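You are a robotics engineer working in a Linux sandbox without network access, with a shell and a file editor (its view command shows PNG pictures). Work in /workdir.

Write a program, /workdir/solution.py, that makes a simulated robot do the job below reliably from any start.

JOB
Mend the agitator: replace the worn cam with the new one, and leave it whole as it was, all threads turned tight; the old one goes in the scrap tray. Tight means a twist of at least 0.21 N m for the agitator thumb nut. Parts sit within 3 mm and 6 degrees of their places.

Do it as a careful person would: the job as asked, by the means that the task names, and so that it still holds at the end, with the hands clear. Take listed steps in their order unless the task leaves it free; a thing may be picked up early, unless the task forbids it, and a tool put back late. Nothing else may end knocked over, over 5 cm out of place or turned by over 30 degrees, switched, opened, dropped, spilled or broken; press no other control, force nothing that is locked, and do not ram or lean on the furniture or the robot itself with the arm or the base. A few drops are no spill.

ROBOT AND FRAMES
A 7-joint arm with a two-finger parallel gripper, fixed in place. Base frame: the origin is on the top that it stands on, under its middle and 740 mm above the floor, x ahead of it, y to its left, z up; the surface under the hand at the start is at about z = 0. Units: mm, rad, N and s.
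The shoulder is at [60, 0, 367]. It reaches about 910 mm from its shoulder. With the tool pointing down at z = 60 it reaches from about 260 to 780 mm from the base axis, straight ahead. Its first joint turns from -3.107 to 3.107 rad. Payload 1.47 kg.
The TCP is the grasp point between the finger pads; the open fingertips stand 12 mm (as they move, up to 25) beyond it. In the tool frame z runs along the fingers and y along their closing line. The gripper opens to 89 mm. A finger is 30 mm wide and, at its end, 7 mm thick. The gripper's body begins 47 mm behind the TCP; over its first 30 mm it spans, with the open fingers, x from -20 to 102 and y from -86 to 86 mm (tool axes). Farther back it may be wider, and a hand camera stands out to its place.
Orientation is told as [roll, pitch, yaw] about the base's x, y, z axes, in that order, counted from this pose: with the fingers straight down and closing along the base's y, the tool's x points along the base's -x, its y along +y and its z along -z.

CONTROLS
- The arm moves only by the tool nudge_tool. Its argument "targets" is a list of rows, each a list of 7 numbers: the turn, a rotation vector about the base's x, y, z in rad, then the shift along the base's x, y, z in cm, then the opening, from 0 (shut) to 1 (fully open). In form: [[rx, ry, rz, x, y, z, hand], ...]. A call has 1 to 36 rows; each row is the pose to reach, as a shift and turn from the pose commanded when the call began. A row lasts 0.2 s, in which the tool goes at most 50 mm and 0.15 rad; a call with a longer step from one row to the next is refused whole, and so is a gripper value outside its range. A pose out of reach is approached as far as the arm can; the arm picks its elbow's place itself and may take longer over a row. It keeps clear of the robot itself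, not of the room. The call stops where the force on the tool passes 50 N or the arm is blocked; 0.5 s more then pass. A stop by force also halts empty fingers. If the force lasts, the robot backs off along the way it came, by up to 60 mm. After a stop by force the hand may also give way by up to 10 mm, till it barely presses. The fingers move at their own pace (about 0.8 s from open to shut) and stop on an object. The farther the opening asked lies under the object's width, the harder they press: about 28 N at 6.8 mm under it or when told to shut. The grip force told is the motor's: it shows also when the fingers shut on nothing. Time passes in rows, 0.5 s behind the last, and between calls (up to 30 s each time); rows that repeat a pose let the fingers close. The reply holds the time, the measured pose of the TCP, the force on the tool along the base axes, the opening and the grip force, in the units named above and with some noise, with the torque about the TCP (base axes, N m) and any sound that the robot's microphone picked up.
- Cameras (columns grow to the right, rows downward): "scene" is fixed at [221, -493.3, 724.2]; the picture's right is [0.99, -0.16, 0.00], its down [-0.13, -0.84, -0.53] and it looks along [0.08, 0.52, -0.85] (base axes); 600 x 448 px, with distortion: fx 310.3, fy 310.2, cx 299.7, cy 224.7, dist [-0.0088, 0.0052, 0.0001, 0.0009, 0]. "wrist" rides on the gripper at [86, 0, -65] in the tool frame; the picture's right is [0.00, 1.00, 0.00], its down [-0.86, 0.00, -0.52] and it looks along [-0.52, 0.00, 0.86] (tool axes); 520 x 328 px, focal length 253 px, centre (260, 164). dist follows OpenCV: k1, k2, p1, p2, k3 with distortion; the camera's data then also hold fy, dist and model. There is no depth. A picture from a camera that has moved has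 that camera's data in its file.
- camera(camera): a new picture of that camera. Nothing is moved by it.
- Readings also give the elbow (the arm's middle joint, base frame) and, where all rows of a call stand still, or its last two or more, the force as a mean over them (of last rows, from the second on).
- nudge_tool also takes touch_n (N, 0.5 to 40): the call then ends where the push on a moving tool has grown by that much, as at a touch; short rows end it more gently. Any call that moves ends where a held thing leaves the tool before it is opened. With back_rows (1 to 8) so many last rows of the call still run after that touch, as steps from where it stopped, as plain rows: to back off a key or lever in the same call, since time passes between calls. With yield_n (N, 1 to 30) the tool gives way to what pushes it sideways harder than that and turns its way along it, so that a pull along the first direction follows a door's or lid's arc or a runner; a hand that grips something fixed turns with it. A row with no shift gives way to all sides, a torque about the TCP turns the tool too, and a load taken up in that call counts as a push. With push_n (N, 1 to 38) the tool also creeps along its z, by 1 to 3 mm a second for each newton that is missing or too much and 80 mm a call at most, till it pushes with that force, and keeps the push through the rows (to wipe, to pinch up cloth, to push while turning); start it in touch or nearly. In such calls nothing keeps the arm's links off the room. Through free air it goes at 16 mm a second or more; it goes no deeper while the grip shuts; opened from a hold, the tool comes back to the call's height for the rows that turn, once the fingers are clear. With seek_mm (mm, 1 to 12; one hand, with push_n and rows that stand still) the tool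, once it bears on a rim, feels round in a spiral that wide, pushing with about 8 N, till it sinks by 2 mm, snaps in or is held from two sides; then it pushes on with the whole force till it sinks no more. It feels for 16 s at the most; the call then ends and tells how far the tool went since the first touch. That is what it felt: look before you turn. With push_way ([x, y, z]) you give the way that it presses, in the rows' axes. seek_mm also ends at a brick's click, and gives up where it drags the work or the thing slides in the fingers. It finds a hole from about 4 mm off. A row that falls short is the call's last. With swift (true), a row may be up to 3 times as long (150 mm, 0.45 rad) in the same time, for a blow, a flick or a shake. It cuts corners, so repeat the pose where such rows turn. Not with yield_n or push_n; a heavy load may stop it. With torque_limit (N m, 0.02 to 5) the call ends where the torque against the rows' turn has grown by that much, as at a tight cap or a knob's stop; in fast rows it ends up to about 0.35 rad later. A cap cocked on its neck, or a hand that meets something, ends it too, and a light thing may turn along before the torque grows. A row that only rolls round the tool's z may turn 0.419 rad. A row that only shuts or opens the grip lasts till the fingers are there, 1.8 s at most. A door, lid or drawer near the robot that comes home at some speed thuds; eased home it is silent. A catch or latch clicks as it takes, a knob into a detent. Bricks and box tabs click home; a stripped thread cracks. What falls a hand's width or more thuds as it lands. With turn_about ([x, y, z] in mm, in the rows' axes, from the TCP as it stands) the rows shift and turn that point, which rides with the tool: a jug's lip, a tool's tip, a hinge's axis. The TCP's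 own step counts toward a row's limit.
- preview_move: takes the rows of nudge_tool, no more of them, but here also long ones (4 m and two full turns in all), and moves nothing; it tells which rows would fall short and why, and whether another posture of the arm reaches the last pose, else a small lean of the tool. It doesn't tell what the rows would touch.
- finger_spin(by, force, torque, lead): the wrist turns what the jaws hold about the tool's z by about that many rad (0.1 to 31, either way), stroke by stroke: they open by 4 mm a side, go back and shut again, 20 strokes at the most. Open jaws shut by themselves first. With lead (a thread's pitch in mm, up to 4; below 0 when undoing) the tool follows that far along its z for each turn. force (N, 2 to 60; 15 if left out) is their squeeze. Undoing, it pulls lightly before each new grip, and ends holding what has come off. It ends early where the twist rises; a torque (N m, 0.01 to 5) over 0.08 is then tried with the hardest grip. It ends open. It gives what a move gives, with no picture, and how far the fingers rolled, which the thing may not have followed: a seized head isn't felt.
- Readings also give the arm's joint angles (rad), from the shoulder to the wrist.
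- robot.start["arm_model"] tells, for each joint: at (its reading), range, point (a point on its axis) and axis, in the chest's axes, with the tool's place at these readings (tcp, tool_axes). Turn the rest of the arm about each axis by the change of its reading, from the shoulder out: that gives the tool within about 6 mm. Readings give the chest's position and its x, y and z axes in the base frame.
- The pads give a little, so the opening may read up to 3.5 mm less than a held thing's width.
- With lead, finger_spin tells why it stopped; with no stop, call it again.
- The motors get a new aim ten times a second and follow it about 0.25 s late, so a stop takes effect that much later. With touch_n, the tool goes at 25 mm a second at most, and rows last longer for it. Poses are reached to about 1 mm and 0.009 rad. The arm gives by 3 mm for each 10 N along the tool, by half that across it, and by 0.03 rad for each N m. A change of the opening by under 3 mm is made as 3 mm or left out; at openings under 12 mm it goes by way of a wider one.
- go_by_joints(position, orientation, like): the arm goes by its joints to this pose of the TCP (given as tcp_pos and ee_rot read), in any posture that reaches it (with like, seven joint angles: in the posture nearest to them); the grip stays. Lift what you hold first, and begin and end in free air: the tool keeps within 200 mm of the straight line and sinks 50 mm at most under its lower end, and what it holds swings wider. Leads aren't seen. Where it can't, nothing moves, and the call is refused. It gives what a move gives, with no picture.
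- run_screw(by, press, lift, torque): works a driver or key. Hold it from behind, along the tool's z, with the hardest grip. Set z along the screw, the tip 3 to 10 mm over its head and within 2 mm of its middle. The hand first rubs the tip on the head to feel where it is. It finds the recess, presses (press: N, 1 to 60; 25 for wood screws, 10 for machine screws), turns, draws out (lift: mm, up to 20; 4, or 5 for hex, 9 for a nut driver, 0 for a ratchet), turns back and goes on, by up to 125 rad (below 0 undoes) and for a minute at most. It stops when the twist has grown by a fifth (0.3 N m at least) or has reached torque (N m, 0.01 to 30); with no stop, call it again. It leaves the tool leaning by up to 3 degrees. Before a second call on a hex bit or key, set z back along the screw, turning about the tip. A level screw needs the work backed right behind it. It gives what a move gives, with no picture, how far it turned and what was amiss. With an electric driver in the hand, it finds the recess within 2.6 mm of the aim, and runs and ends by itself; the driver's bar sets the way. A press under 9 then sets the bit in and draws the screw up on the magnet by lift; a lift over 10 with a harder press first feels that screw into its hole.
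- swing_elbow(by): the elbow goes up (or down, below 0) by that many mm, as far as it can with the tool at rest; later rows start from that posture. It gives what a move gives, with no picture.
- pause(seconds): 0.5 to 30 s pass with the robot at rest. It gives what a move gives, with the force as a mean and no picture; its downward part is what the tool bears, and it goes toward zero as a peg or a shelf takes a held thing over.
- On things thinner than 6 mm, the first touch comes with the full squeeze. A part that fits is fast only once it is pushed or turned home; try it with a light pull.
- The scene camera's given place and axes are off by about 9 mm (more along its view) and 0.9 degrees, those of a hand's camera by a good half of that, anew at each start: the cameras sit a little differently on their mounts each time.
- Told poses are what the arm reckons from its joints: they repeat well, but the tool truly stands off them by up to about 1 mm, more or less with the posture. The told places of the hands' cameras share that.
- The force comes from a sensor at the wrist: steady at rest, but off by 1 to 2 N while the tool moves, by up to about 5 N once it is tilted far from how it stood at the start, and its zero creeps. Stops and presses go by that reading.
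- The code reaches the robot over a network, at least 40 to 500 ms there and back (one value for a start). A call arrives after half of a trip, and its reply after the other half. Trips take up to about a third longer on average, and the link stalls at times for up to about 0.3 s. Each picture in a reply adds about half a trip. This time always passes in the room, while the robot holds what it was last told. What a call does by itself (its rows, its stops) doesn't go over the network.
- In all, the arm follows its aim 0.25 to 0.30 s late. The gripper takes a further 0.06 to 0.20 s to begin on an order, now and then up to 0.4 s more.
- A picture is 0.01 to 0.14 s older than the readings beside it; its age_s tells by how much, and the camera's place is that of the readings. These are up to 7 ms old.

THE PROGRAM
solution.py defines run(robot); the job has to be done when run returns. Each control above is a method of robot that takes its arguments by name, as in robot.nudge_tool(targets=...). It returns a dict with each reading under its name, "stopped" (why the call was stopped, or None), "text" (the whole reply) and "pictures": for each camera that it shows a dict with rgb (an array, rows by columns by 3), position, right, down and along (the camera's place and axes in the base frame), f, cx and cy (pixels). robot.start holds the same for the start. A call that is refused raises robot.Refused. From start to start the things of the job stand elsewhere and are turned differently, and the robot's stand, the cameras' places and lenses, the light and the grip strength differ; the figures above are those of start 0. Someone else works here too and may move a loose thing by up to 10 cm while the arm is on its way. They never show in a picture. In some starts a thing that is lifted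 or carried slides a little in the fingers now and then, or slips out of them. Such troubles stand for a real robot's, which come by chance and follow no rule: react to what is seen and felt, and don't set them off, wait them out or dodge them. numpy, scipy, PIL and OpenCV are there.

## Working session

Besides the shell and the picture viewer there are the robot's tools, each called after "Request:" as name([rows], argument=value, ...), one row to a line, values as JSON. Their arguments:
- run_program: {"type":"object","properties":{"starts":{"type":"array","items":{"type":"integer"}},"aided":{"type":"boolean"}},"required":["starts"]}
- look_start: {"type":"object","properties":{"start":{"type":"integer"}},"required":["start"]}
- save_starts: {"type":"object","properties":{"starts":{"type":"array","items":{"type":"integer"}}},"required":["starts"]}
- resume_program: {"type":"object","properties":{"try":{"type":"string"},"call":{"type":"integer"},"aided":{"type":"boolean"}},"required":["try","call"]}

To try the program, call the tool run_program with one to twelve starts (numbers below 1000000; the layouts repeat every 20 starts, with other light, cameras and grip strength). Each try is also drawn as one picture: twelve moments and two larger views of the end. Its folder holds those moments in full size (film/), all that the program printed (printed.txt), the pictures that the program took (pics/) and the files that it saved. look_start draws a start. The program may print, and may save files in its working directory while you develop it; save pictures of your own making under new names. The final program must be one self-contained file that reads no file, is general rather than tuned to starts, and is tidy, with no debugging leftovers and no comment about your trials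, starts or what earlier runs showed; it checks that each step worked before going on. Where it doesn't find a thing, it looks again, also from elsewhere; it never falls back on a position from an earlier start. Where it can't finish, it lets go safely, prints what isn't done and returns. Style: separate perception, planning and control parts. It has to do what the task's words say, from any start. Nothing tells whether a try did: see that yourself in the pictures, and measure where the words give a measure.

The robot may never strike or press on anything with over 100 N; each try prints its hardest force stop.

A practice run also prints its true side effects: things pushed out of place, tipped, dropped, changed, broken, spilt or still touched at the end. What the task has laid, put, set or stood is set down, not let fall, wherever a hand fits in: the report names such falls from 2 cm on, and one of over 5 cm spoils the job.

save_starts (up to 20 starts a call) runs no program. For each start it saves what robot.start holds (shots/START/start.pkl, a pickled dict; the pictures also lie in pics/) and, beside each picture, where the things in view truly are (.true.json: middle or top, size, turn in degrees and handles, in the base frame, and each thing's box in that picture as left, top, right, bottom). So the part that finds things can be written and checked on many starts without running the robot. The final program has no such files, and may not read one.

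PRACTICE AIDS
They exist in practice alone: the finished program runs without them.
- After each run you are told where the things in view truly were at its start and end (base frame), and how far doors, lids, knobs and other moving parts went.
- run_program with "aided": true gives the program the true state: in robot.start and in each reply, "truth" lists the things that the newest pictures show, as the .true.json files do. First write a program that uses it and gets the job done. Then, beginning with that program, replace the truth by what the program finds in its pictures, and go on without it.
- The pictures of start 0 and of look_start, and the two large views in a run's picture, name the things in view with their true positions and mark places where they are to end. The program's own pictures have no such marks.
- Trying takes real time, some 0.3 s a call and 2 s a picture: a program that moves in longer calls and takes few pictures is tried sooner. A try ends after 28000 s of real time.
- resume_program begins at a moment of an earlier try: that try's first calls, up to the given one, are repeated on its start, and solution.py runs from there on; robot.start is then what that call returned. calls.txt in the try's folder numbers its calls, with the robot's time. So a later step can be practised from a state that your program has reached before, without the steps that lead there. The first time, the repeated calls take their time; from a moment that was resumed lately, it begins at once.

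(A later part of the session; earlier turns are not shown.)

```bash
cd /workdir && cat src/e_arm.py; sed -n 1,300p src/f_job.py
```

```text
# ======================================================================================
# Control: the arm
# ======================================================================================

STILL = (np.zeros(3), np.zeros(3))


class Arm:
    """Moves the tool, and keeps track of the pose that was last commanded (the aim)."""

    def __init__(self, robot):
        self.robot = robot
        self.reading = robot.start
        self.opening = FULL_OPENING
        self.load = None          # the width of the part that is being carried
        self.heard = ""
        self.aim_here()

    @property
    def position(self):
        return np.array(self.reading["tcp_pos"], float)

    @property
    def axes(self):
        return Rotation.from_euler("xyz", self.reading["ee_rot"]).as_matrix() @ TOOL_DOWN

    @property
    def yaw(self):
        return yaw_and_swing(self.axes)[0]

    @property
    def roll(self):
        """How far the wrist is turned from its middle."""
        joint = self.reading["joint angles"][6]
        return wrap(yaw_and_swing(self.aim_axes)[0] - easy_yaw(self.aim) + joint) - joint

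    @property
    def crooked(self):
        """Whether the elbow has drifted to one side."""
        return abs(self.reading["joint angles"][2]) > 0.4

    @property
    def width(self):
        return self.reading["grip_width"]

    @property
    def fell_short(self):
        return "out of reach" in self.reading["text"]

    def aim_here(self):
        self.aim, self.aim_axes = self.position, self.axes

    def take_reply(self, reply):
        self.reading = reply
        self.heard += f" {reply.get('heard', '')}".rstrip()
        if reply["stopped"] or self.fell_short:
            self.aim_here()
        if self.load is not None and self.width < self.load - 5.0:
            self.load = None
            raise Trouble("a part slipped out of the fingers")

    def rows(self, steps):
        return [[*map(float, spin), *map(float, shift / 10), float(self.opening / FULL_OPENING)] for spin, shift in steps]

    def steps_to(self, poses):
        return [(turn_vector(axes @ self.aim_axes.T), position - self.aim) for position, axes in poses]

    def send(self, steps, **options):
        """Run steps of (turn, shift) from the aim; tell whether the call was stopped."""
        reply = self.robot.nudge_tool(targets=self.rows(steps), **options)
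        self.aim, self.aim_axes = self.aim + steps[-1][1], turn(steps[-1][0]) @ self.aim_axes
        self.take_reply(reply)
        return bool(reply["stopped"])

    def can_reach(self, poses):
        return "would fall short" not in self.robot.preview_move(targets=self.rows(self.steps_to(poses)))["text"]

    def path(self, position, axes, step):
        """Poses from the aim to a goal that keep off the robot's column and the wrist's stop."""
        (yaw0, swing0), (yaw1, swing1) = yaw_and_swing(self.aim_axes), yaw_and_swing(axes)
        sweep = wrap(yaw1 - easy_yaw(position)) - self.roll + bearing(position) - bearing(self.aim)
        closest = min(gap(self.aim, SHOULDER), gap(position, SHOULDER), 300.0)

        def point(share):
            straight = self.aim + (position - self.aim) * share
            return straight + heading(bearing(straight)) * max(0.0, closest - gap(straight, SHOULDER))

        length = 20 * np.linalg.norm(np.diff([point(k / 20) for k in range(21)], axis=0), axis=1).max()
        count = int(np.ceil(max(length / step, (abs(sweep) + np.linalg.norm(swing1 - swing0)) / 0.13, 1)))
        return [(point(share), turn(swing0 + (swing1 - swing0) * share) @ tool_axes(yaw0 + sweep * share))
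                for share in np.arange(1, count + 1) / count]

    def move(self, position, axes=None, step=40.0):
        """Go through free air to a pose, or as near to it as the arm can."""
        axes = self.aim_axes if axes is None else axes
        while True:
            poses = self.path(position, axes, step)
            if self.send(self.steps_to(poses[:22])):
                raise Trouble(f"the arm was stopped {self.reading['stopped']}")
            if len(poses) <= 22 or self.fell_short:
                break
        self.aim = self.aim + 0.5 * (self.position - self.aim)
        self.aim_axes = turn(0.5 * turn_vector(self.axes @ self.aim_axes.T)) @ self.aim_axes

    def rise(self, height, step=20.0):
        self.move(self.aim + height * UP, step=step)

    def bob(self, height=0.0, still=0):
        """One small step up or down from the aim, with rows at rest after it."""
        return self.send([(np.zeros(3), height * UP)] * (1 + still))

    def settle(self, position, axes, tolerance):
        """Go to a pose and correct it by the readings."""
        self.move(position, axes, step=25.0)
        for gain in (0.8, 0.7, 0.6, 0.5, 0.5):
            error, twist = position - self.position, turn_vector(axes @ self.axes.T)
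            if np.hypot(*error[:2]) < tolerance and abs(error[2]) < 1.0 and np.linalg.norm(twist) < 0.01:
                return
            self.send([(gain * twist, gain * error)])
        if np.linalg.norm(position - self.position) > 3.0:
            raise Trouble("the arm does not reach its aim")

    def lower(self, z, step=1.0, touch=3.0):
        """Go straight down to a height or to a touch; tell whether there was a touch."""
        for _ in range(8):
            drop = min(self.position[2] - z, 36 * step)
            if drop < 0.8:
                break
            count = min(int(np.ceil(drop / step)), 36)
            if self.send([(np.zeros(3), -UP * drop * (k + 1) / count) for k in range(count)], touch_n=touch):
                return True
        return False

    def push(self, force, rows, **options):
        """Press along the fingers with a force, and keep pressing."""
        self.send([STILL] * rows, push_n=force, **options)

    def relax(self):
        """Let the aim come up till the tool no longer presses."""
        for _ in range(4):
            if self.reading["force"][2] < 2.5:
                break
            self.bob(0.33 * self.reading["force"][2])
        self.aim_here()

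    def screw(self, angle, about, step, **options):
        """Turn about an upright axis and follow a right-hand thread; tell whether it was stopped."""
        count = int(np.ceil(abs(angle) / step))
        lever = at_height(self.position - about, 0)
        angles = angle * np.arange(1, count + 1) / count
        return self.send([(a * UP, turn(a * UP) @ lever - lever + UP * PITCH * a / (2 * np.pi)) for a in angles], **options)

    def jaws(self, opening):
        """Drive the fingers to an opening; give the width at which they stand."""
        self.load = None
        self.opening = np.clip(opening, 0.0, FULL_OPENING)
        self.bob(still=1)
        return self.width

    def wait(self, seconds):
        self.take_reply(self.robot.pause(seconds=seconds))

    def straighten(self):
        """Bring the elbow back into the upright plane through the tool, if the robot finds a way."""
        joints = self.reading["joint angles"]
        like = [float(bearing(self.position)), joints[1], 0.0, joints[3], 0.0, joints[5], float(-self.roll)]
        try:
            self.take_reply(self.robot.go_by_joints(position=self.reading["tcp_pos"],
                                                    orientation=self.reading["ee_rot"], like=like))
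        except self.robot.Refused:
            return
        self.aim_here()


# ======================================================================================
# Control: handling parts
# ======================================================================================

SQUEEZE = 12.0                # the opening asked lies this far under a part's width
ATTEMPTS = 6


class Handler:
    """Looks for parts, takes them, carries them and sets them down."""

    def __init__(self, robot):
        self.robot = robot
        self.arm = Arm(robot)
        self.mount, self.gains = np.zeros(6), np.ones(3)
        self.bench = None
        self.held = None          # the part in the fingers
        self.grip = None          # its pose in the tool frame
        self.grip_yaws = {}       # the yaw at which each part was let go
        self.lost = {}            # where each part that is missing was last
        self.cup_sure = True      # whether it is known which end of the cup is its top

    @property
    def axis(self):
        return self.bench.board.middle

    @property
    def held_pose(self):
        return self.grip.out_of(self.arm.position, self.arm.axes)

    # ---- moving ----

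    def route(self, position, axes, extra=0.0):
        """Poses from over the aim to over a goal, high enough to pass everything between them."""
        arm, bench = self.arm, self.bench
        way = [(arm.aim, arm.aim_axes)] + arm.path(position, axes, 20.0)
        hand = np.vstack([hand_points(FULL_OPENING), hand_points(20.0)]
                         + ([outline(self.held, self.grip)] if self.held else []))
        height = 0.0
        for _ in range(2):
            height = max(height, bench.travel_height(way, hand, self.held) + extra)
            way = [(bench.waypoint(at_height(point, max(point[2], height)), turned), turned) for point, turned in way]
        return way

    def travel(self, position, axes):
        """Go to a pose over everything that is in the way."""
        arm = self.arm
        if gap(arm.aim, position) > 10 or np.linalg.norm(turn_vector(axes @ arm.aim_axes.T)) > 0.1:
            tidy = arm.crooked and not self.held and gap(arm.aim, position) > 120
            first, *_, last = self.route(position, axes, 60.0 * tidy)
            if np.linalg.norm(first[0] - arm.aim) > 4:
                arm.move(*first)
            if tidy:
                arm.straighten()
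            if np.linalg.norm(last[0] - position) > 4:
                arm.move(*last)
                if gap(arm.position, last[0]) > 20:
                    raise Trouble("a place is out of the arm's reach")
        arm.move(position, axes)

    def approach(self, plans, purpose):
        """Go to over one of the best plans that has a free way which the robot says it can follow."""
        arm = self.arm
        for rank in np.unique(1.4 ** np.arange(17) // 1).astype(int):
            for plan in plans[rank - 1:rank]:
                route = self.route(plan.over, plan.axes)
                if (self.bench.way_is_free(route[-1][0], plan, self.held)
                        and arm.can_reach(route[::5] + route[-1:] + [(plan.position, plan.axes)])):
                    arm.opening = arm.opening if self.held else plan.opening
                    self.travel(plan.over, plan.axes)
                    return plan
        raise Trouble(f"the arm finds no way to {purpose}")

    # ---- looking ----

    def look(self):
        arm = self.arm
        arm.bob()
        picture = Picture(self.robot.camera(camera="wrist")["pictures"]["wrist"], self.mount, self.gains)
        for shape in finger_boxes(arm.width) + ([outline(self.held, self.grip)] if self.held else []):
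            picture.hide(arm.position + shape @ arm.axes.T)
        return picture

    def look_at(self, place, distance, yaw=None):
        yaw = easy_yaw(place) if yaw is None else yaw
        self.approach(self.bench.plan_views(place, distance, yaw, self.held), "look at a place")
        return self.look()

    def views_of(self, place, distance):
        """Pictures of a place from three sides; none if the arm cannot bring it into view."""
        if not self.bench.plan_views(place, distance, easy_yaw(place), self.held):
            return []
        side = np.sign(self.arm.roll) or 1.0
        return [self.look_at(place, distance, easy_yaw(place) + side * roll) for roll in (2.0, 0.0, -2.0)]

    def survey(self):
        """Find the agitator, calibrate the hand camera on it and map the table around it."""
        views, self.mount, axis = self.find_agitator()
        self.gains = white_gains(views, axis)
        for view in views:
            view.remount(self.mount)
            view.rebalance(self.gains)
        self.bench = bench = Bench(Plate(axis, board_yaw(views, axis)))
        trays = sorted(filter(None, map(find_tray, views)), key=lambda tray: not tray[1])
        bench.tray = trays[0][0] if trays else None
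        bench.set_table(bare_top(views, axis, bench.cells))
        for part in (WORN_CAM, SEAL, NUT, CUP):
            bench.poses[part] = standing(part, axis, part.seat)
        for place in likely_places(views, NEW_CAM, bench.surface())[:1]:
            bench.poses[NEW_CAM] = standing(NEW_CAM, place, 0.0)

    def find_agitator(self):
        """Views of the agitator, the hand camera's mount and the agitator's axis."""
        arm = self.arm
        pictures = [Picture(shot) for shot in self.robot.start["pictures"].values()]
        for way in sorted((-1.3, -0.65, 0.0, 0.65, 1.3, 0.0), key=lambda way: abs(way - bearing(arm.position))):
            guess = spot_agitator(pictures)
            arm.move(at_height(arm.aim, max(arm.aim[2], 400.0)))
            if guess is not None:
                views = self.circle_around(guess)
                found = calibrate(views, guess)
                if found:
                    return views, *found
            position = at_height(SHOULDER + 370 * heading(way), 460.0)
            arm.move(at_height(arm.aim, 420.0))
            arm.move(position, tool_axes(easy_yaw(position), 0.45))
            pictures = [self.look(), Picture(self.robot.camera(camera="scene")["pictures"]["scene"])]
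        raise Trouble("the agitator was not found")

    def circle_around(self, place):
        """Pictures all round from high over a place, then from close over the cup."""
        arm = self.arm
        side = np.sign(arm.roll) or 1.0
        views = []
        for roll, aside, height in ((2.2, 0, 420), (0.75, 0, 420), (-0.75, 0, 420), (-2.2, 0, 420),
                                    (-1.8, 0, 295), (1.8, 0, 295), (0, -35, 295), (0, 35, 295)):
            axes = tool_axes(easy_yaw(place) + side * roll)
            arm.move(within_reach(at_height(place, height) + aside * axes[:, 1], axes), axes)
            if roll == 0.75 and arm.crooked:
                arm.straighten()
            views.append(self.look())
        return views

    def locate_tray(self):
        """Look at the tray till all of it is seen; if it is not where it was, look around for it."""
        bench = self.bench
        lookouts = bench.lookouts(self.axis)
        while lookouts:
            for _ in range(3 if bench.tray else 0):
                found = find_tray(self.look_at(bench.tray.middle, 400.0))
                if not found:
                    break
                bench.tray, whole = found
                if whole:
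                    return
            for bench.tray, whole in filter(None, map(find_tray, self.views_of(lookouts.pop(0), 480.0))):
                if whole:
                    return
        raise Trouble("the scrap tray was not found")

    def locate(self, part):
        """Make sure where a loose part is: look where it was last, then all around. Give pictures of it."""
        pose = self.bench.poses.get(part)
        pictures = []
        if pose is not None and pose.upright:
            picture = self.look_at(pose.middle, 175.0 + part.height / 2, self.grip_yaws.get(part))
            pictures = [picture] * self.see_standing(picture, part, 50.0)
        elif pose is not None:
            pictures = self.inspect(part, pose.middle, pose.axis)
        pictures = pictures or self.search(part)
        if part is CUP and not self.cup_sure and self.bench.poses[CUP].upright:
            self.check_cup_way_up()
        return pictures

    def see_standing(self, picture, part, reach):
        """Whether a part stands within reach of where it should; its place is noted."""
        seen = find_standing(picture, part, self.bench.poses[part], reach)
        if seen is not None:
            self.bench.poses[part] = seen
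        return seen is not None

    def lose(self, part):
        if part in self.bench.poses:
            self.lost[part] = self.bench.poses.pop(part).middle

    def search(self, part):
        """Look over the table for a missing part, and closely at whatever may be it."""
        bench, tried = self.bench, []
        self.lose(part)
        others = [pose.middle for other, pose in bench.poses.items() if not bench.on_shaft(other)]
        for lookout in bench.lookouts(self.lost.get(part, self.axis)):
            views = self.views_of(lookout, 480.0)
            places = [place for place in likely_places(views, part, bench.surface())
                      if sum(gap(place, old) < 15 for old in tried + 2 * others) < 2]
            for place in places[:3]:
                score, pose = find_anyhow(views, part, place)
                pictures = self.inspect(part, pose.middle, UP) if score > 0.33 else []
                if pictures:
                    return pictures
                tried.append(place)
        raise Trouble(f"the {part.name} was not found")

    def inspect(self, part, place, likely_axis):
        """Find how a part lies near a place; give the pictures that show it, if it is there."""
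        pictures = self.views_of(place, 170.0 + part.height)
        score, pose = find_anyhow(pictures, part, place)
        if score < 0.53:
            return []
        if (part.flat and pose.axis[2] < 0) or (part is CUP and pose.axis @ likely_axis < 0):
            pose.axis = -pose.axis
        self.cup_sure &= part is not CUP
        self.bench.poses[part] = pose
        self.lost.pop(part, None)
        return pictures

    def feel_cup_floor(self):
        """Put the shut fingers into the standing cup; tell whether they meet its floor where it should be."""
        arm, middle = self.arm, self.bench.poses[CUP].middle
        rim = middle[2] + CUP.height / 2 + tip_reach(0.0)
        plans = [Plan(0.0, at_height(middle, rim + 6), tool_axes(yaw), 20.0, 20.0) for yaw in yaws_at(middle, arm.yaw)]
        plan = self.approach(self.bench.ranked(plans, CUP), "reach into the softener cup")
        arm.jaws(0.0)
        arm.settle(plan.position, plan.axes, 0.6)
        arm.lower(rim - CUP_DEPTH - 7, 1.5)
        return abs(arm.position[2] - (rim - CUP_DEPTH)) < 4.0

    def check_cup_way_up(self):
        """Both ends of the cup look alike, but its floor is nearer to its top."""
        pose = self.bench.poses[CUP]
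        if in_reach(pose.middle + 150 * UP, tool_axes(easy_yaw(pose.middle))):
            pose.axis = UP if self.feel_cup_floor() else -UP
            self.cup_sure = True
            self.arm.rise(CUP_DEPTH + 25)

    def check_grip(self):
        """Measure anew how the held part sits in the fingers, if its top faces the camera."""
        arm, picture = self.arm, self.look()
        if -0.3 < upright_lean(self.grip) < 0.75:
            seen = find_in_hand(picture, self.held, self.held_pose, arm.axes[:, 1])
            if seen is not None and np.abs(outline(self.held, seen) - outline(self.held, self.held_pose)).max() > 0.6:
                self.grip = seen.into(arm.position, arm.axes)
        return picture

    # ---- taking and letting go ----

    def reach_round(self, part, plan):
        """From over a part, lower the open fingers round it; tell whether they got there."""
        arm = self.arm
        position = grasp_position(part, self.bench.poses[part], plan.axes)
        arm.settle(at_height(position, arm.aim[2] - 5), plan.axes, 0.5)
        above = arm.aim
        if arm.lower(position[2], 2.5) and arm.position[2] > position[2] + part.depth / 3:
            arm.move(above, step=20.0)
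            return False
        return True

    def close_on(self, part):
        arm, pose = self.arm, self.bench.poses[part]
        expected = grip_width(part, pose, arm.axes)
        if not -5.0 < arm.jaws(expected - SQUEEZE) - expected < 4.0:
            self.lose(part)
            raise Trouble(f"the fingers missed the {part.name}")
        self.note_grip(part, pose)

    def note_grip(self, part, pose):
        """Note how a part sits in the fingers while it still rests at the height of pose."""
        arm = self.arm
        grip = gripped(pose, arm.position, arm.axes)
        if pose.upright:
            picture = self.look()
            seen = find_standing(picture, part, grip.out_of(arm.position, arm.axes), 4.0)
            if seen is not None:
                grip = fit_pose([picture], part, seen, 2.0, 0.1, 0.001).into(arm.position, arm.axes)
        self.held, self.grip, arm.load = part, grip, arm.width

    def draw_up(self):
        """Lift the held part slowly off the table, or till it is clear of the shaft."""
        pose = self.held_pose
        clear = self.bench.stack_top(self.held) + 20 if gap(pose.middle, self.axis) < AUGER_RADIUS else 0.0
        self.arm.rise(max(clear - lowest(self.held, pose), 20.0), 8.0)

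    def let_go(self, floor):
        """Open the fingers and lift them off a part that rests at a height."""
        arm, part = self.arm, self.held
        pose = self.bench.poses[part] = settled(part, self.held_pose, floor)
        self.grip_yaws[part], self.held = arm.yaw, None
        arm.jaws(arm.width + 12)
        arm.rise(outline(part, pose)[:, 2].max() + 45.0 - arm.position[2], 15.0)

    def pick_up(self, part, least_lean=LEANS[0]):
        """Take a loose part, however it lies. A last look from just over it shows that it is still there."""
        bench, blocked = self.bench, []
        for _ in range(ATTEMPTS):
            pictures = self.locate(part)
            plans = [plan for plan in bench.plan_grasps(part, self.grip_yaws.get(part), least_lean)
                     if all(np.linalg.norm(plan.axes - axes) > 0.5 for axes in blocked)]
            plan = self.approach(plans, f"take the {part.name}")
            if bench.poses[part].upright:
                pictures.append(self.look())
                if not self.see_standing(pictures[-1], part, 3.0):
```

```bash
cd /workdir && sed -n 300,620p src/f_job.py
```

```text
                if not self.see_standing(pictures[-1], part, 3.0):
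                    self.lose(part)
                    continue
                bench.poses[part] = fit_pose(pictures, part, bench.poses[part], 3.0, 1.0, 0.001)
            if self.reach_round(part, plan):
                self.close_on(part)
                self.draw_up()
                return
            blocked.append(plan.axes)
        raise Trouble(f"the {part.name} could not be picked up")

    def set_down(self, spots, leeway=8.0):
        """Lower the held part on to one of the spots; tell whether it came to bear there and was let go."""
        arm, part = self.arm, self.held
        self.approach(self.bench.plan_puts(part, self.grip, arm.width, spots), f"set the {part.name} down")
        self.check_grip()
        floor = spots[0][1][2]
        z = arm.position[2] + floor - lowest(part, self.held_pose)
        if not (arm.lower(z + 6, 5.0, 4.0) or arm.lower(z - leeway)) or arm.position[2] > z + leeway:
            arm.rise(40.0)
            return False
        self.let_go(floor)
        return True

    def park(self):
        """Set the held part down on a free piece of the table, and see that it is there."""
        part, blocked = self.held, []
        while not self.set_down(self.bench.parking_spots(part, blocked), 8.0 + 3 * len(blocked)):
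            blocked.append(self.held_pose.middle)
            if len(blocked) == ATTEMPTS:
                raise Trouble(f"there is no room to set the {part.name} down")
        if self.bench.poses[part].upright and not self.see_standing(self.look(), part, 25.0):
            self.locate(part)

    def fetch(self, part):
        """Take a part squarely from above; one that lies, or is far off, is first stood up nearby."""
        for _ in range(ATTEMPTS):
            self.pick_up(part)
            if self.bench.poses[part].upright and abs(upright_lean(self.grip)) < 0.05:
                return
            self.park()
        raise Trouble(f"the {part.name} cannot be taken squarely")

    def clear_hand(self):
        """After a mishap: set down what is still held, and bring the empty hand up."""
        arm = self.arm
        arm.load = None
        arm.wait(2.0)
        arm.relax()
        if self.held and arm.width < arm.opening + 3.0:
            self.bench.poses[self.held] = self.held_pose
            self.lose(self.held)
            self.held = None
        if self.held:
            arm.load = arm.width
            self.draw_up()
            self.park()
        elif arm.opening > 0:
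            arm.jaws(arm.width + 12)
        arm.rise(50.0)


# ======================================================================================
# Control: the job
# ======================================================================================

STROKE = 6 * KNURL
TIGHT = 0.21                  # N m


class Mender(Handler):
    """The steps of the repair. Each can be begun again after a mishap, with an empty hand."""

    def __init__(self, robot):
        super().__init__(robot)
        self.fitted = {WORN_CAM, SEAL, NUT, CUP}
        self.flats = None         # a yaw at which the jaws sit squarely on the knurled parts
        self.home_yaws = {}       # the yaw at which each part came off
        self.dogs = 0.0           # the direction of the worn cam's dogs

    def persist(self, step):
        """Do a step; after a mishap empty the hand, find what is missing and begin it again."""
        for attempt in range(ATTEMPTS):
            try:
                if attempt:
                    self.clear_hand()
                    for part in list(self.lost):
                        self.locate(part)
                step()
                return
            except (Trouble, self.robot.Refused) as mishap:
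                last = mishap
        raise Trouble(str(last))

    # ---- taking apart ----

    def reach_fitted(self, part, axes):
        plan = grasp_plan(part, self.bench.poses[part], axes, 24.0)
        self.arm.opening = plan.opening
        self.travel(plan.over, axes)
        if not self.reach_round(part, plan):
            raise Trouble(f"something is in the way of the {part.name}")

    def lift_off(self, part, lean=0.0):
        """Draw a part up off the shaft."""
        if part is NUT:
            self.unscrew_nut()
        else:
            self.reach_fitted(part, tool_axes(yaws_at(self.axis, self.flats)[0], lean))
            self.close_on(part)
        self.fitted.remove(part)
        self.home_yaws[part] = self.arm.yaw
        self.draw_up()

    def remove(self, part):
        """Take a part off the agitator and stand it on the table."""
        if part in self.fitted:
            self.lift_off(part)
        elif self.bench.on_shaft(part):
            self.pick_up(part)
        if self.held:
            self.park()

    def feel_flats(self):
        """Find a yaw at which the jaws close farthest on the nut."""
        arm = self.arm
        yaws, widths = arm.yaw + KNURL * np.arange(3) / 3, []
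        for yaw in yaws:
            arm.move(arm.aim, tool_axes(yaw))
            widths.append(arm.jaws(NUT.width - SQUEEZE))
            arm.jaws(NUT.width + 12)
        wave = np.sum((widths - np.mean(widths)) * np.exp(2j * np.pi * yaws / KNURL))
        return np.angle(-wave) * KNURL / (2 * np.pi)

    def regrip_nut(self, rise, yaw):
        """Open the jaws, turn them to a yaw and grip the nut as if it stood that far over its seat."""
        arm, axes = self.arm, tool_axes(yaw)
        if arm.opening < NUT.width:
            arm.jaws(NUT.width + 12)
        arm.settle(grasp_position(NUT, standing(NUT, self.axis, NUT.seat + rise), axes), axes, 0.6)
        if abs(arm.jaws(NUT.width - SQUEEZE) - NUT.width) > 3.0:
            raise Trouble("the fingers missed the thumb nut")

    def holds_fast(self):
        """Pull lightly on what the fingers grip; if it holds, come back down."""
        arm = self.arm
        before = arm.position[2]
        arm.bob(3.0, still=2)
        if arm.position[2] - before > 1.3:
            return False
        arm.bob(-3.0)
        return True

    def unscrew_nut(self):
        """Turn the nut back, stroke by stroke, till it follows a light pull."""
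        arm = self.arm
        self.reach_fitted(NUT, tool_axes(easy_yaw(self.axis) - STROKE / 2))
        flats = self.feel_flats()
        self.flats = flats if self.flats is None else self.flats
        pose = self.bench.poses[NUT]
        for _ in range(20):
            self.regrip_nut(lowest(NUT, pose) - NUT.seat, yaws_at(self.axis, flats)[0] - STROKE / 2)
            grip = gripped(pose, arm.position, arm.axes)
            if arm.screw(STROKE, self.axis, 0.14):
                raise Trouble("the thumb nut does not turn")
            if not self.holds_fast():
                self.note_grip(NUT, grip.out_of(arm.position, arm.axes))
                return
            pose.middle[2] = min(pose.middle[2] + PITCH * STROKE / (2 * np.pi), STUD_TOP + NUT.height / 2)
        raise Trouble("the thumb nut does not come off")

    def scrap_worn_cam(self):
        """Draw the worn cam off the shaft and lay it in the tray."""
        bench = self.bench
        self.locate_tray()
        for _ in range(ATTEMPTS):
            if WORN_CAM in self.fitted:
                self.lift_off(WORN_CAM, bench.lean_for_tray())
                self.dogs = dog_turn(self.check_grip(), self.held_pose)
            elif not self.held:
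                self.pick_up(WORN_CAM, bench.lean_for_tray() or LEANS[0])
            laid = self.set_down(bench.tray_spots()) and self.locate(WORN_CAM)
            self.locate_tray()
            if laid and bench.in_tray(WORN_CAM):
                return
        raise Trouble("the worn cam could not be laid in the tray")

    # ---- putting together ----

    def hold_over_shaft(self, yaw):
        """Bring the held part upright to just over the shaft; give the TCP's height at which it can sink no more."""
        arm, part = self.arm, self.held
        foot = self.bench.stack_top(part) + 3
        axes = tool_axes(yaw, upright_lean(self.grip))
        self.travel(standing(part, self.axis, foot + 20).middle - axes @ self.grip.middle, axes)
        self.check_grip()
        axes = tool_axes(yaw, upright_lean(self.grip))
        position = standing(part, self.axis, foot).middle - axes @ self.grip.middle
        arm.settle(position, axes, 0.3)
        return max(position[2] - foot + part.seat, max(part.seat, AUGER_TOP) + tip_reach(arm.width))

    def see_seated(self, part):
        """Make sure by a picture that a part sits on its seat."""
        self.bench.poses[part] = seat = standing(part, self.axis, part.seat)
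        seen = find_standing(self.look(), part, seat, 6.0)
        if seen is None or gap(seen.middle, seat.middle) > 2.0:
            pictures = self.inspect(part, seat.middle, UP)
            seen = self.bench.poses[part]
            if not (pictures and seen.upright and np.linalg.norm(seen.middle - seat.middle) < 2.5):
                raise Trouble(f"the {part.name} is not on its seat")

    def slide_on(self, part):
        """Fetch a part and slide it down over the shaft to its seat, turned as it was before."""
        arm = self.arm
        self.fetch(part)
        if part is NEW_CAM:
            dogs = dog_turn(self.check_grip(), self.held_pose)
            self.home_yaws[part] = yaws_at(self.axis, arm.yaw + self.dogs - dogs, np.pi / 2)[0]
        seated = self.hold_over_shaft(self.home_yaws[part])
        for _ in range(4):
            arm.lower(seated - 3, 1.0, 7.0)
            if arm.position[2] < seated + 3.0:
                break
            arm.push(8.0, 4, seek_mm=4.0)
            arm.relax()
        else:
            raise Trouble(f"the {part.name} does not go down to its seat")
        self.let_go(part.seat)
        self.see_seated(part)

    def start_nut(self, yaw):
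        """Set the nut on the stud and turn it till it withstands a light pull."""
        arm = self.arm
        self.fetch(NUT)
        for _ in range(3):
            seated = self.hold_over_shaft(yaw)
            arm.lower(seated + 3, 0.7, 2.5)
            arm.bob(-0.8)
            arm.screw(-STROKE, self.held_pose.middle, 0.14)
            if self.holds_fast():
                self.held, arm.load = None, None
                self.fitted.add(NUT)
                self.bench.poses[NUT] = standing(NUT, self.axis, NUT.seat)
                return
        raise Trouble("the thumb nut does not catch the thread")

    def tighten(self):
        """Turn on in small steps; tell whether the twist has stayed well over what is asked."""
        arm = self.arm
        twists = [0.0]
        for _ in range(24):
            arm.screw(-0.03, self.axis, 0.015)
            twists.append(arm.reading["moment"][2])
            if min(twists[-2:]) > 1.5 * TIGHT and twists[-1] > 1.9 * TIGHT:
                return True
        return np.convolve(twists, np.ones(3) / 3).max() > 1.4 * TIGHT

    def screw_nut(self):
        """Run the nut down, stroke by stroke, and tighten it."""
        arm = self.arm
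        flats = easy_yaw(self.axis) + STROKE / 2
        if NUT in self.fitted:
            self.reach_fitted(NUT, tool_axes(flats))
            flats = self.feel_flats()
        else:
            self.start_nut(flats)
        for _ in range(20):
            self.regrip_nut(0.8, yaws_at(self.axis, flats)[0] + STROKE / 2)
            if arm.screw(-STROKE, self.axis, 0.105, torque_limit=0.18) and self.tighten():
                break
            flats = arm.yaw
        else:
            raise Trouble("the thumb nut does not come tight")
        arm.jaws(NUT.width + 20)
        arm.rise(35.0)
        self.see_seated(NUT)

    def snap_cup(self):
        """Set the cup on, and press on its floor with the shut fingers till it snaps home."""
        arm = self.arm
        arm.heard = ""
        self.slide_on(CUP)
        if not self.feel_cup_floor():
            self.cup_sure = False
            raise Trouble("the fingers do not meet the softener cup's floor")
        for force in (15.0, 23.0, 31.0, 38.0):
            if "snap" not in arm.heard:
                arm.push(force, 7)
        for _ in range(4):
            if "snap" not in arm.heard and arm.reading["force"][2] < 43.0:
                arm.bob(-1.0, still=2)
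        arm.relax()
        arm.rise(CUP_DEPTH + 30, 10.0)
        arm.jaws(FULL_OPENING)
        if "snap" not in arm.heard.split("pop")[-1]:
            raise Trouble("the softener cup did not snap home")
        self.see_seated(CUP)
        arm.rise(50.0)


def run(robot):
    mender = Mender(robot)
    steps = [("find the agitator", mender.survey),
             ("take off the softener cup", lambda: mender.remove(CUP)),
             ("take off the thumb nut", lambda: mender.remove(NUT)),
             ("take off the seal", lambda: mender.remove(SEAL)),
             ("put the worn cam in the scrap tray", mender.scrap_worn_cam),
             ("fit the new cam", lambda: mender.slide_on(NEW_CAM)),
             ("put the seal back", lambda: mender.slide_on(SEAL)),
             ("tighten the thumb nut", mender.screw_nut),
             ("press the softener cup home", mender.snap_cup)]
    for index, (_, step) in enumerate(steps):
        try:
            mender.persist(step)
        except Trouble as trouble:
            with suppress(Trouble, robot.Refused):
                mender.clear_hand()
            print(f"Stopped: {trouble}. Not done: {'; '.join(name for name, _ in steps[index:])}.")
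            return
    print("The agitator is mended.")
```

```bash
cd /workdir && cat src/b_picture.py src/c_find.py
```

```text
# ======================================================================================
# Perception: pictures
# ======================================================================================

# Hue range (degrees), saturation range and value range of each colour.
COLOURS = {
    "blue": ((190, 240), (0.36, 1.0), (0.06, 2.0)),
    "green": ((110, 175), (0.18, 1.0), (0.08, 2.0)),
    "ochre": ((31, 60), (0.55, 1.0), (0.15, 2.0)),
    "red": ((-25, 9), (0.45, 1.0), (0.12, 2.0)),
    "board": ((20, 50), (0.33, 0.85), (0.33, 2.0)),
    "black": ((-180, 180), (0.0, 0.30), (0.0, 0.40)),
    "steel": ((-180, 180), (0.0, 0.36), (0.12, 2.0)),
    "white": ((-180, 180), (0.0, 0.28), (0.36, 2.0)),
}


class Picture:
    """A picture with its camera.

    mount corrects the told camera by a turn and a shift in its own axes, gains balance its
    white, and hidden marks the pixels that the hand covers.
    """

    def __init__(self, shot, mount=(0.0,) * 6, gains=(1.0,) * 3):
        self.shot = shot
        self.height, self.width = shot["rgb"].shape[:2]
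        self.focal = np.array([shot["f"], shot.get("fy", shot["f"])])
        self.middle = np.array([shot["cx"], shot["cy"]]) - 0.5
        self.hidden = np.zeros((self.height, self.width), np.uint8)
        self.remount(np.asarray(mount))
        self.rebalance(gains)

    def rebalance(self, gains):
        rgb = (np.asarray(self.shot["rgb"]) / 255.0 * gains).astype(np.float32)
        self.smooth = cv2.GaussianBlur(rgb, (0, 0), 0.6)
        self.hsv = cv2.cvtColor(cv2.GaussianBlur(rgb, (0, 0), 1.0), cv2.COLOR_RGB2HSV)
        self.masks = {}

    @cached_property
    def grain(self):
        """The doubled direction of the colour gradient, as long as 1 at a clear edge."""
        across, down = (cv2.Sobel(self.smooth, -1, *order, scale=1 / 8) for order in ((1, 0), (0, 1)))
        uu, vv, uv = (cv2.GaussianBlur((a * b).sum(axis=2), (0, 0), 0.7)
                      for a, b in ((across, across), (down, down), (across, down)))
        noise = max(4 * float(np.median(uu + vv)), 1.5e-4)
        return np.stack([uu - vv, 2 * uv], -1) / (uu + vv + noise)[..., None]

    def remount(self, mount):
        told = np.array([self.shot["right"], self.shot["down"], self.shot["along"]], float).T
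        self.axes = told @ turn(mount[:3])
        self.position = np.array(self.shot["position"], float) + told @ mount[3:]

    def project(self, points):
        local = (points - self.position) @ self.axes
        return local[..., :2] / np.maximum(local[..., 2:], 1e-3) * self.focal + self.middle

    def on_level(self, pixels, z):
        """Where the rays of pixels meet the height z."""
        slopes = (np.asarray(pixels, float) - self.middle) / self.focal
        rays = np.concatenate([slopes, np.ones_like(slopes[..., :1])], -1) @ self.axes.T
        return self.position + rays * (z - self.position[2]) / np.minimum(rays[..., 2:], -1e-3)

    def shows(self, pixels, margin=1.0):
        u, v = pixels[..., 0], pixels[..., 1]
        return ((u >= margin) & (u <= self.width - 1 - margin)
                & (v >= margin) & (v <= self.height - 1 - margin))

    def sees(self, pixels):
        return self.shows(pixels) & (sample(self.hidden, pixels) < 0.5)

    def hide(self, points):
        """Mark what lies behind a convex thing as hidden."""
        points = points[(points - self.position) @ self.axes[:, 2] > 20]
        cv2.fillConvexPoly(self.hidden, cv2.convexHull(self.project(points).astype(np.int32)), 1)

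    def mask(self, colour):
        """1 where the picture has a colour, else 0."""
        if colour not in self.masks:
            (hue0, hue1), (sat0, sat1), (val0, val1) = COLOURS[colour]
            hue, sat, val = np.moveaxis(self.hsv, -1, 0)
            self.masks[colour] = (((hue - hue0) % 360 <= hue1 - hue0) & (sat >= sat0) & (sat <= sat1)
                                  & (val >= val0) & (val <= val1)).astype(np.float32)
        return self.masks[colour]


def sample(image, pixels):
    """An image's values at an array of pixels."""
    flat = np.clip(pixels, -10, 2000).astype(np.float32).reshape(-1, 2)
    rows = np.resize(flat, (len(flat) // 1000 + 1, 1000, 2))
    values = cv2.remap(image.astype(np.float32, copy=False), rows, None, cv2.INTER_LINEAR,
                       borderMode=cv2.BORDER_REPLICATE)
    return values.reshape(-1, *image.shape[2:])[:len(flat)].reshape(pixels.shape[:-1] + image.shape[2:])


def nearest_edges(picture, pixels, normals, reach):
    """The strongest edge within reach pixels along each normal: its pixels and its contrast."""
    step = 0.25
    offsets = np.arange(-reach - 1.0, reach + 1.0 + step / 2, step)
    profiles = sample(picture.smooth, pixels[:, None] + offsets[:, None] * normals[:, None])
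    slope = ndimage.gaussian_filter1d(profiles, 2.0, axis=1, order=1, mode="nearest") / step
    strength = np.linalg.norm(slope, axis=2)[:, 3:-3]
    peaks = (strength[:, 1:-1] >= strength[:, :-2]) & (strength[:, 1:-1] > strength[:, 2:])
    best = np.argmax(strength[:, 1:-1] * peaks, axis=1) + 1
    rows = np.arange(len(pixels))
    before, peak, after = (strength[rows, best + k] for k in (-1, 0, 1))
    shift = np.clip(0.5 * (before - after) / np.minimum(before - 2 * peak + after, -1e-9), -1, 1)
    edges = pixels + (offsets[best + 3] + shift * step)[:, None] * normals
    return edges, peak * (peaks.any(axis=1) & picture.shows(pixels, reach + 2))


def blobs(mask, least_area=12):
    """The pixels of each connected patch of a mask."""
    count, labels, stats, _ = cv2.connectedComponentsWithStats(mask.astype(np.uint8))
    return [np.argwhere(labels == k)[:, ::-1].astype(float)
            for k in range(1, count) if stats[k, cv2.CC_STAT_AREA] >= least_area]


# ======================================================================================
# Perception: things
# ======================================================================================

@dataclass
class Rims:
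    """Points on the edges of a round thing, from its middle, with the faces that meet there.

    Points that have no face lie on its wall, which shows as an edge where it is seen edge on.
    """
    points: np.ndarray
    tangents: np.ndarray
    faces: np.ndarray
    walls: np.ndarray

    @classmethod
    def round(cls, edges, count):
        """edges: (radius, height over the middle, end: +1 top, -1 foot or 0 wall, is it an outer edge)."""
        rows = []
        for radius, height, end, outer in edges:
            spokes = ring(1.0, 0.0, count if radius > 10 else count // 2)
            ups = np.tile(UP, (len(spokes), 1))
            rows.append([spokes * radius + UP * height, np.cross(UP, spokes) if end else ups,
                         end * ups, spokes if outer else end * ups])
        return cls(*(np.vstack(column) for column in zip(*rows)))

    @classmethod
    def of(cls, part, axis, count=32, wall=()):
        """The rims of a part, for one axis or an array of them, and its wall at some shares of its height."""
        half = part.height / 2
        rims = cls.round([(part.radius, half, 1, True), (part.hole, half, 1, False),
                          (part.foot_radius, -half, -1, True), (part.hole, -half, -1, False)]
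                         + [(part.radius, half - share * part.band, 0, True) for share in wall], count)
        frames = np.swapaxes(turn_between(UP, axis), -1, -2)
        return cls(*(column @ frames for column in vars(rims).values()))

    def drawn(self, picture, middles):
        """The rims' pixels, their normals and which of them show, for one middle or an array of them."""
        points = np.asarray(middles)[..., None, :] + self.points
        sight = unit(picture.position - points)
        face, wall, run = (np.sum(sight * way, -1) for way in (self.faces, self.walls, self.tangents))
        facing = np.where(self.faces.any(axis=-1), (face > 0.15) | (wall > 0.25), (abs(wall) < 0.2) & (abs(run) < 0.6))
        pixels = picture.project(points)
        along = unit(picture.project(points + 0.1 * self.tangents) - pixels)
        return pixels, along[..., ::-1] * [1, -1], facing & picture.shows(pixels)


def rim_scores(picture, rims, middles):
    """How well the picture's edges run along the rims, up to 1, for each of many middles.

    All directions of the rims count alike, so that straight edges alone score nothing.
    """
    pixels, normals, shown = rims.drawn(picture, middles)
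    doubled = (normals @ [1, 1j]) ** 2
    usual = (doubled * shown).sum(axis=-1, keepdims=True) / (shown.sum(axis=-1, keepdims=True) + 1)
    weights = shown * (1 - (doubled * usual.conj()).real)
    agreement = (doubled * (sample(picture.grain, pixels) @ [1, -1j])).real
    return (agreement * weights).sum(axis=-1) / np.maximum(weights.sum(axis=-1), 24.0)


def rim_edges(picture, rims, middle, reach):
    """Pair the rim points with the edges near them: points, edge pixels, normals."""
    pixels, normals, shown = rims.drawn(picture, middle)
    edges, contrast = nearest_edges(picture, pixels, normals, reach)
    clear = shown & (contrast > 0.012)
    return rims.points[clear], edges[clear], normals[clear]


def grid_around(middle, reach, step):
    return middle + box((-reach, reach), (-reach, reach), (0, 0), step)


def colour_share(picture, colour, points):
    """The share of the points (the last axis but one) that are seen to have a colour."""
    pixels = picture.project(points)
    return (sample(picture.mask(colour), pixels) * picture.shows(pixels)).mean(axis=-1)


def spot_agitator(pictures):
    """The rough place of the whole agitator: a blue cup over a white skirt on a wooden board."""
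    places = box((-900, 900), (-900, 900), (0, 0), 8)
    cup = np.vstack([ring(18, z, 4) for z in (190, 215, 240)])
    skirt = ring(75, 35, 10)
    board = ring(110, BOARD_TOP, 12)
    total, best = np.zeros(len(places)), np.zeros(len(places))
    for picture in pictures:
        blue, white, wood = (colour_share(picture, colour, places[:, None] + points)
                             for colour, points in (("blue", cup), ("white", skirt), ("board", board)))
        score = (blue + 0.1) * (white + 0.1) * (wood + 0.1)
        total += score
        best = np.maximum(best, score)
    k = np.argmax(total)
    return places[k] if best[k] > 0.15 else None


def calibrate(views, guess):
    """The hand camera's mount and the agitator's axis, from views of the cup and the skirt.

    The far views come first: they bring the mount near enough to find the cup in the near ones.
    """
    top = CUP.seat + CUP.height
    cup = [(CUP.radius, top, 1, True), (CUP.hole, top, 1, False)]
    skirt = [(SKIRT_RADIUS, SKIRT_EDGE, 1, True)]
    all_rims = Rims.round(cup + skirt + [(CUP.radius, CUP.seat, -1, True)], 72)
    spread = np.array([0.01, 0.01, 0.01, 6.0, 6.0, 6.0, 30.0, 30.0])
    start = np.r_[np.zeros(6), guess[:2]]

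    def solve(state, pairs, scale):
        def misfit(trial):
            for view in views:
                view.remount(trial[:6])
            axis = at_height(trial[6:], 0)
            return np.concatenate([np.sum((view.project(axis + points) - pixels) * normals, axis=1)
                                   for view, points, pixels, normals in pairs] + [(trial - start) / spread])
        fit = least_squares(misfit, state, x_scale=spread, loss="cauchy", f_scale=scale)
        return fit.x, float(np.median(np.abs(misfit(fit.x))))

    def search(view, edges, state, reach):
        rims = Rims.round(edges, 36)
        places = grid_around(at_height(state[6:], 0), reach, reach / 36)
        return (view, rims.points, *rims.drawn(view, places[np.argmax(rim_scores(view, rims, places))])[:2])

    state, error = start, np.inf
    far = [view for view in views if view.position[2] > top + 170]
    for stage, reach in ((far, 54.0), (views, 18.0)):
        state, _ = solve(state, [search(view, edges, state, reach) for view in stage for edges in (cup, skirt)], 3.0)
        for pixels in (2.5, 1.5):
            axis = at_height(state[6:], 0)
            state, error = solve(state, [(view, *rim_edges(view, all_rims, axis, pixels)) for view in stage], 0.4)
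    return (state[:6], at_height(state[6:], 0)) if error < 0.4 else None


def white_gains(views, axis):
    """Colour gains that make the agitator's skirt a warm white."""
    seen = []
    for view in views:
        pixels = view.project(axis + ring(80, 35))
        seen.append(sample(np.asarray(view.shot["rgb"]), pixels)[view.shows(pixels)])
    white = np.median(np.vstack(seen), axis=0)
    return white.mean() / white * [1.02, 1.01, 0.97]


def board_yaw(views, axis):
    """The turn of the square board, within a quarter turn."""
    edge = np.array([turn(k * np.pi / 2 * UP) @ [BOARD_HALF, along, 0.0]
                     for k in range(4) for along in np.linspace(-108, 108, 19)])
    yaws = np.radians(np.arange(-45.0, 45.0))
    score = np.zeros(len(yaws))
    for scale, sign in ((0.96, 1), (1.06, -1)):
        points = at_height(axis, BOARD_TOP) + np.array([edge @ turn(-yaw * UP) for yaw in yaws]) * scale
        score += sign * sum(colour_share(view, "board", points) for view in views)
    return float(yaws[np.argmax(ndimage.gaussian_filter1d(score, 1.5, mode="wrap"))])


def bare_top(views, axis, cells):
    """Which cells are seen to be bare table: those as brown as the top around the board."""
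    distance = np.linalg.norm(cells - axis, axis=-1)
    bare = np.zeros(distance.shape, bool)
    for view in views:
        pixels = view.project(cells)
        seen = view.sees(pixels)
        near = seen & (distance > 170) & (distance < 260)
        if not near.any():
            continue
        rgb = sample(cv2.GaussianBlur(view.smooth, (0, 0), 1.5), pixels)
        hue = wrap(cv2.cvtColor(rgb, cv2.COLOR_RGB2HSV)[..., 0], 360)
        hue -= np.median(hue[near])
        redness = rgb[..., 0] - rgb[..., 1]
        redness /= max(np.median(redness[near]), 1e-3)
        bare |= seen & (hue > -60) & (hue < 10) & (redness > 0.45) & (redness < 2.2)
    labels, _ = ndimage.label(ndimage.binary_opening(ndimage.binary_closing(bare), iterations=2))
    return labels == np.bincount(labels[(distance < 260) & (labels > 0)], minlength=1).argmax()


def find_tray(picture):
    """The red tray and whether all of it is in view, or None."""
    patches = blobs(ndimage.binary_opening(picture.mask("red"), iterations=2), 150)
    best = None
    for pixels in patches:
        points = picture.on_level(pixels, TRAY_RIM - 6)[:, :2]
        (x, y), sides, degrees = cv2.minAreaRect(points.astype(np.float32))
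        if min(sides) < 35 or max(sides) > 220 or gap((x, y), picture.position) > 700:
            continue
        yaw = np.radians(degrees) + (np.pi / 2 if sides[1] > sides[0] else 0.0)
        error = np.abs(np.sort(sides)[::-1] - 2 * TRAY_HALF).max()
        if best is None or error < best[0]:
            best = error, Plate(np.array([x, y, 0.0]), yaw)
    return best and (best[1], best[0] < 16)


def standing_scores(picture, part, middles):
    """How much it looks as if a part stood at each of many middles, by its rims and its top's colour."""
    top = ring((part.radius + part.hole) / 2, part.height / 2, 12)
    colour = np.minimum(colour_share(picture, part.colour, middles[:, None] + top) / 0.6, 1)
    return rim_scores(picture, Rims.of(part, UP), middles) * (0.7 + 0.3 * colour)


def find_standing(picture, part, guess, reach):
    """The part, standing as high as guess does and within reach of it, or None."""
    step = np.linalg.norm(guess.middle - picture.position) / picture.focal[0] * 1.3
    middles = grid_around(guess.middle, reach, step)
    rough = middles[np.argmax(standing_scores(picture, part, middles))]
    middles = grid_around(rough, 2 * step, step / 3)
    scores = standing_scores(picture, part, middles)
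    return Pose(middles[np.argmax(scores)]) if scores.max() > 0.45 else None


def fit_pose(pictures, part, guess, level, height, swing):
    """Fit a part's rims to the edges in the pictures; the last three tell how far guess may be off."""
    freedom = np.array([level, level, height, swing, swing, swing])
    state = np.zeros(6)

    def posed(trial):
        return Pose(guess.middle + trial[:3], turn(trial[3:]) @ guess.axis)

    def misfit(trial, pose, pairs):
        moved = posed(trial)
        frame = turn_between(pose.axis, moved.axis)
        errors = np.concatenate([np.sum((picture.project(moved.middle + points @ frame.T) - pixels) * normals, 1)
                                 for picture, points, pixels, normals in pairs])
        return np.r_[1.5 * errors / (1 + (errors / 0.3) ** 2) ** 0.25, trial / freedom]

    for reach in (2.0, 1.25):
        pose = posed(state)
        pairs = [(picture, *rim_edges(picture, Rims.of(part, pose.axis, 48), pose.middle, reach))
                 for picture in pictures]
        state = least_squares(misfit, state, x_scale=[1, 1, 1, 0.02, 0.02, 0.02], args=(pose, pairs)).x
    return posed(state)


def find_in_hand(picture, part, expected, closing_line):
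    """A held part that may have slid or swung between the pads, or None if it is not seen there."""
    steps = box((-10, 10), (0, 0), (-11, 8), 0.5)
    middles = expected.middle + np.outer(steps[:, 0], np.cross(closing_line, UP)) + np.outer(steps[:, 2], UP)
    doubt = 0.08 * np.tanh(np.abs(steps[:, 0]) / 2) + 0.008 * np.linalg.norm(steps, axis=1)
    best = 0.3, None
    for swing in np.arange(-5, 6) / 10:
        axis = turn(closing_line * swing) @ expected.axis
        scores = rim_scores(picture, Rims.of(part, axis), middles) - doubt - 0.15 * np.sqrt(abs(swing))
        if scores.max() > best[0]:
            best = scores.max(), Pose(middles[np.argmax(scores)], axis)
    return best[1]


def patch_scores(picture, part, middles):
    """How much a patch of a part's colour and size stands out on all sides, at each of many middles."""
    inner = middles[:, None] + ring(0.3 * min(part.radius, part.height), 0.0, 6)
    outer = middles[:, None] + ring(np.hypot(part.radius, part.height / 2) + 7.0, 0.0, 12)
    inside, outside = (np.log(sample(picture.smooth, picture.project(points)) + 0.03) for points in (inner, outer))
    contrast = np.linalg.norm(outside - inside.mean(axis=1, keepdims=True), axis=-1)
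    return colour_share(picture, part.colour, inner) * np.minimum(np.percentile(contrast, 20, axis=1), 0.5)


def likely_places(pictures, part, surface):
    """The points over a surface that look most like a part: as a patch of colour, or as a ring."""
    places, costs = [], []
    for scores, rise in ((patch_scores, min(part.height, part.radius)), (standing_scores, part.height / 2)):
        middles = surface + rise * UP
        total, count = np.zeros(len(middles)), 0.5
        for picture in pictures:
            seen = picture.sees(picture.project(middles))
            total[seen] += scores(picture, part, middles[seen])
            count = count + seen
        for cost, place in spread_out(middles, -total / count, 2 * part.radius, 4):
            places.append(place)
            costs.append(cost if cost < -0.08 else np.inf)
    return [place for _, place in spread_out(np.array(places), costs, part.radius, 8)]


def pose_scores(pictures, part, middles, axes):
    """How well each of many poses of a part fits the pictures, by its rims and its colour; 1 at best."""
    top = part.height / 2
    skin = np.vstack([ring((part.radius + part.hole) / 2, top, 16)]
                     + [ring(part.radius - 2, top - part.band * share, 16) for share in (0.2, 0.8)])
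    points = middles[:, None] + skin @ np.swapaxes(turn_between(UP, axes), 1, 2)
    rims = Rims.of(part, axes, 32, (0.25, 0.5, 0.75))
    return np.mean([colour_share(picture, part.colour, points) * (0.25 + 0.75 * rim_scores(picture, rims, middles))
                    for picture in pictures], axis=0)


def find_anyhow(pictures, part, place):
    """The score and the pose of a part that may lie in any way near a place: the best tries are varied."""
    pictures = [picture for picture in pictures if picture.sees(picture.project(place))]
    if not pictures:
        return 0.0, Pose(place)
    random, reach = np.random.default_rng(0), np.array([20.0, 20.0, 15.0]) + part.height / 5
    poses = np.c_[random.uniform(-reach, reach, (3000, 3)), random.normal(size=(3000, 3))]
    for spread in (5.0, 4.0, 3.0, 2.0, 1.5, 1.0, 0.7, 0.5, 0.3):
        poses = np.c_[np.clip(poses[:, :3], -reach, reach), unit(poses[:, 3:])]
        best = poses[np.argsort(-pose_scores(pictures, part, place + poses[:, :3], poses[:, 3:]))[:40]]
        varied = np.repeat(best, 15, axis=0) + random.normal(size=(600, 6)) * spread * np.repeat([1, 0.07], 3)
        varied[::4, 3:] *= -1
        varied[::5, :3] += varied[::5, 3:] * random.normal(size=(120, 1)) * part.height / 3
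        poses = np.vstack([best, varied])
    pose = fit_pose(pictures, part, Pose(place + best[0, :3], best[0, 3:]), 1.0, 1.0, 0.05)
    return pose_scores(pictures, part, pose.middle[None], pose.axis[None])[0], pose


def dog_turn(picture, pose):
    """The direction of a cam's four dogs, within a quarter turn; they are duller than its body."""
    angles = direction(picture.position - pose.middle) + np.radians(np.arange(-44.5, 45))
    spokes = np.array([heading(angle) for angle in angles])
    points = np.array([pose.middle + 18.0 * spokes + rise * UP for rise in (-10, -8, -6, -4)])
    dullness = -sample(picture.hsv[..., 1], picture.project(points)).mean(axis=0)
    return float(np.angle(np.sum(dullness * np.exp(4j * angles))) / 4)
```

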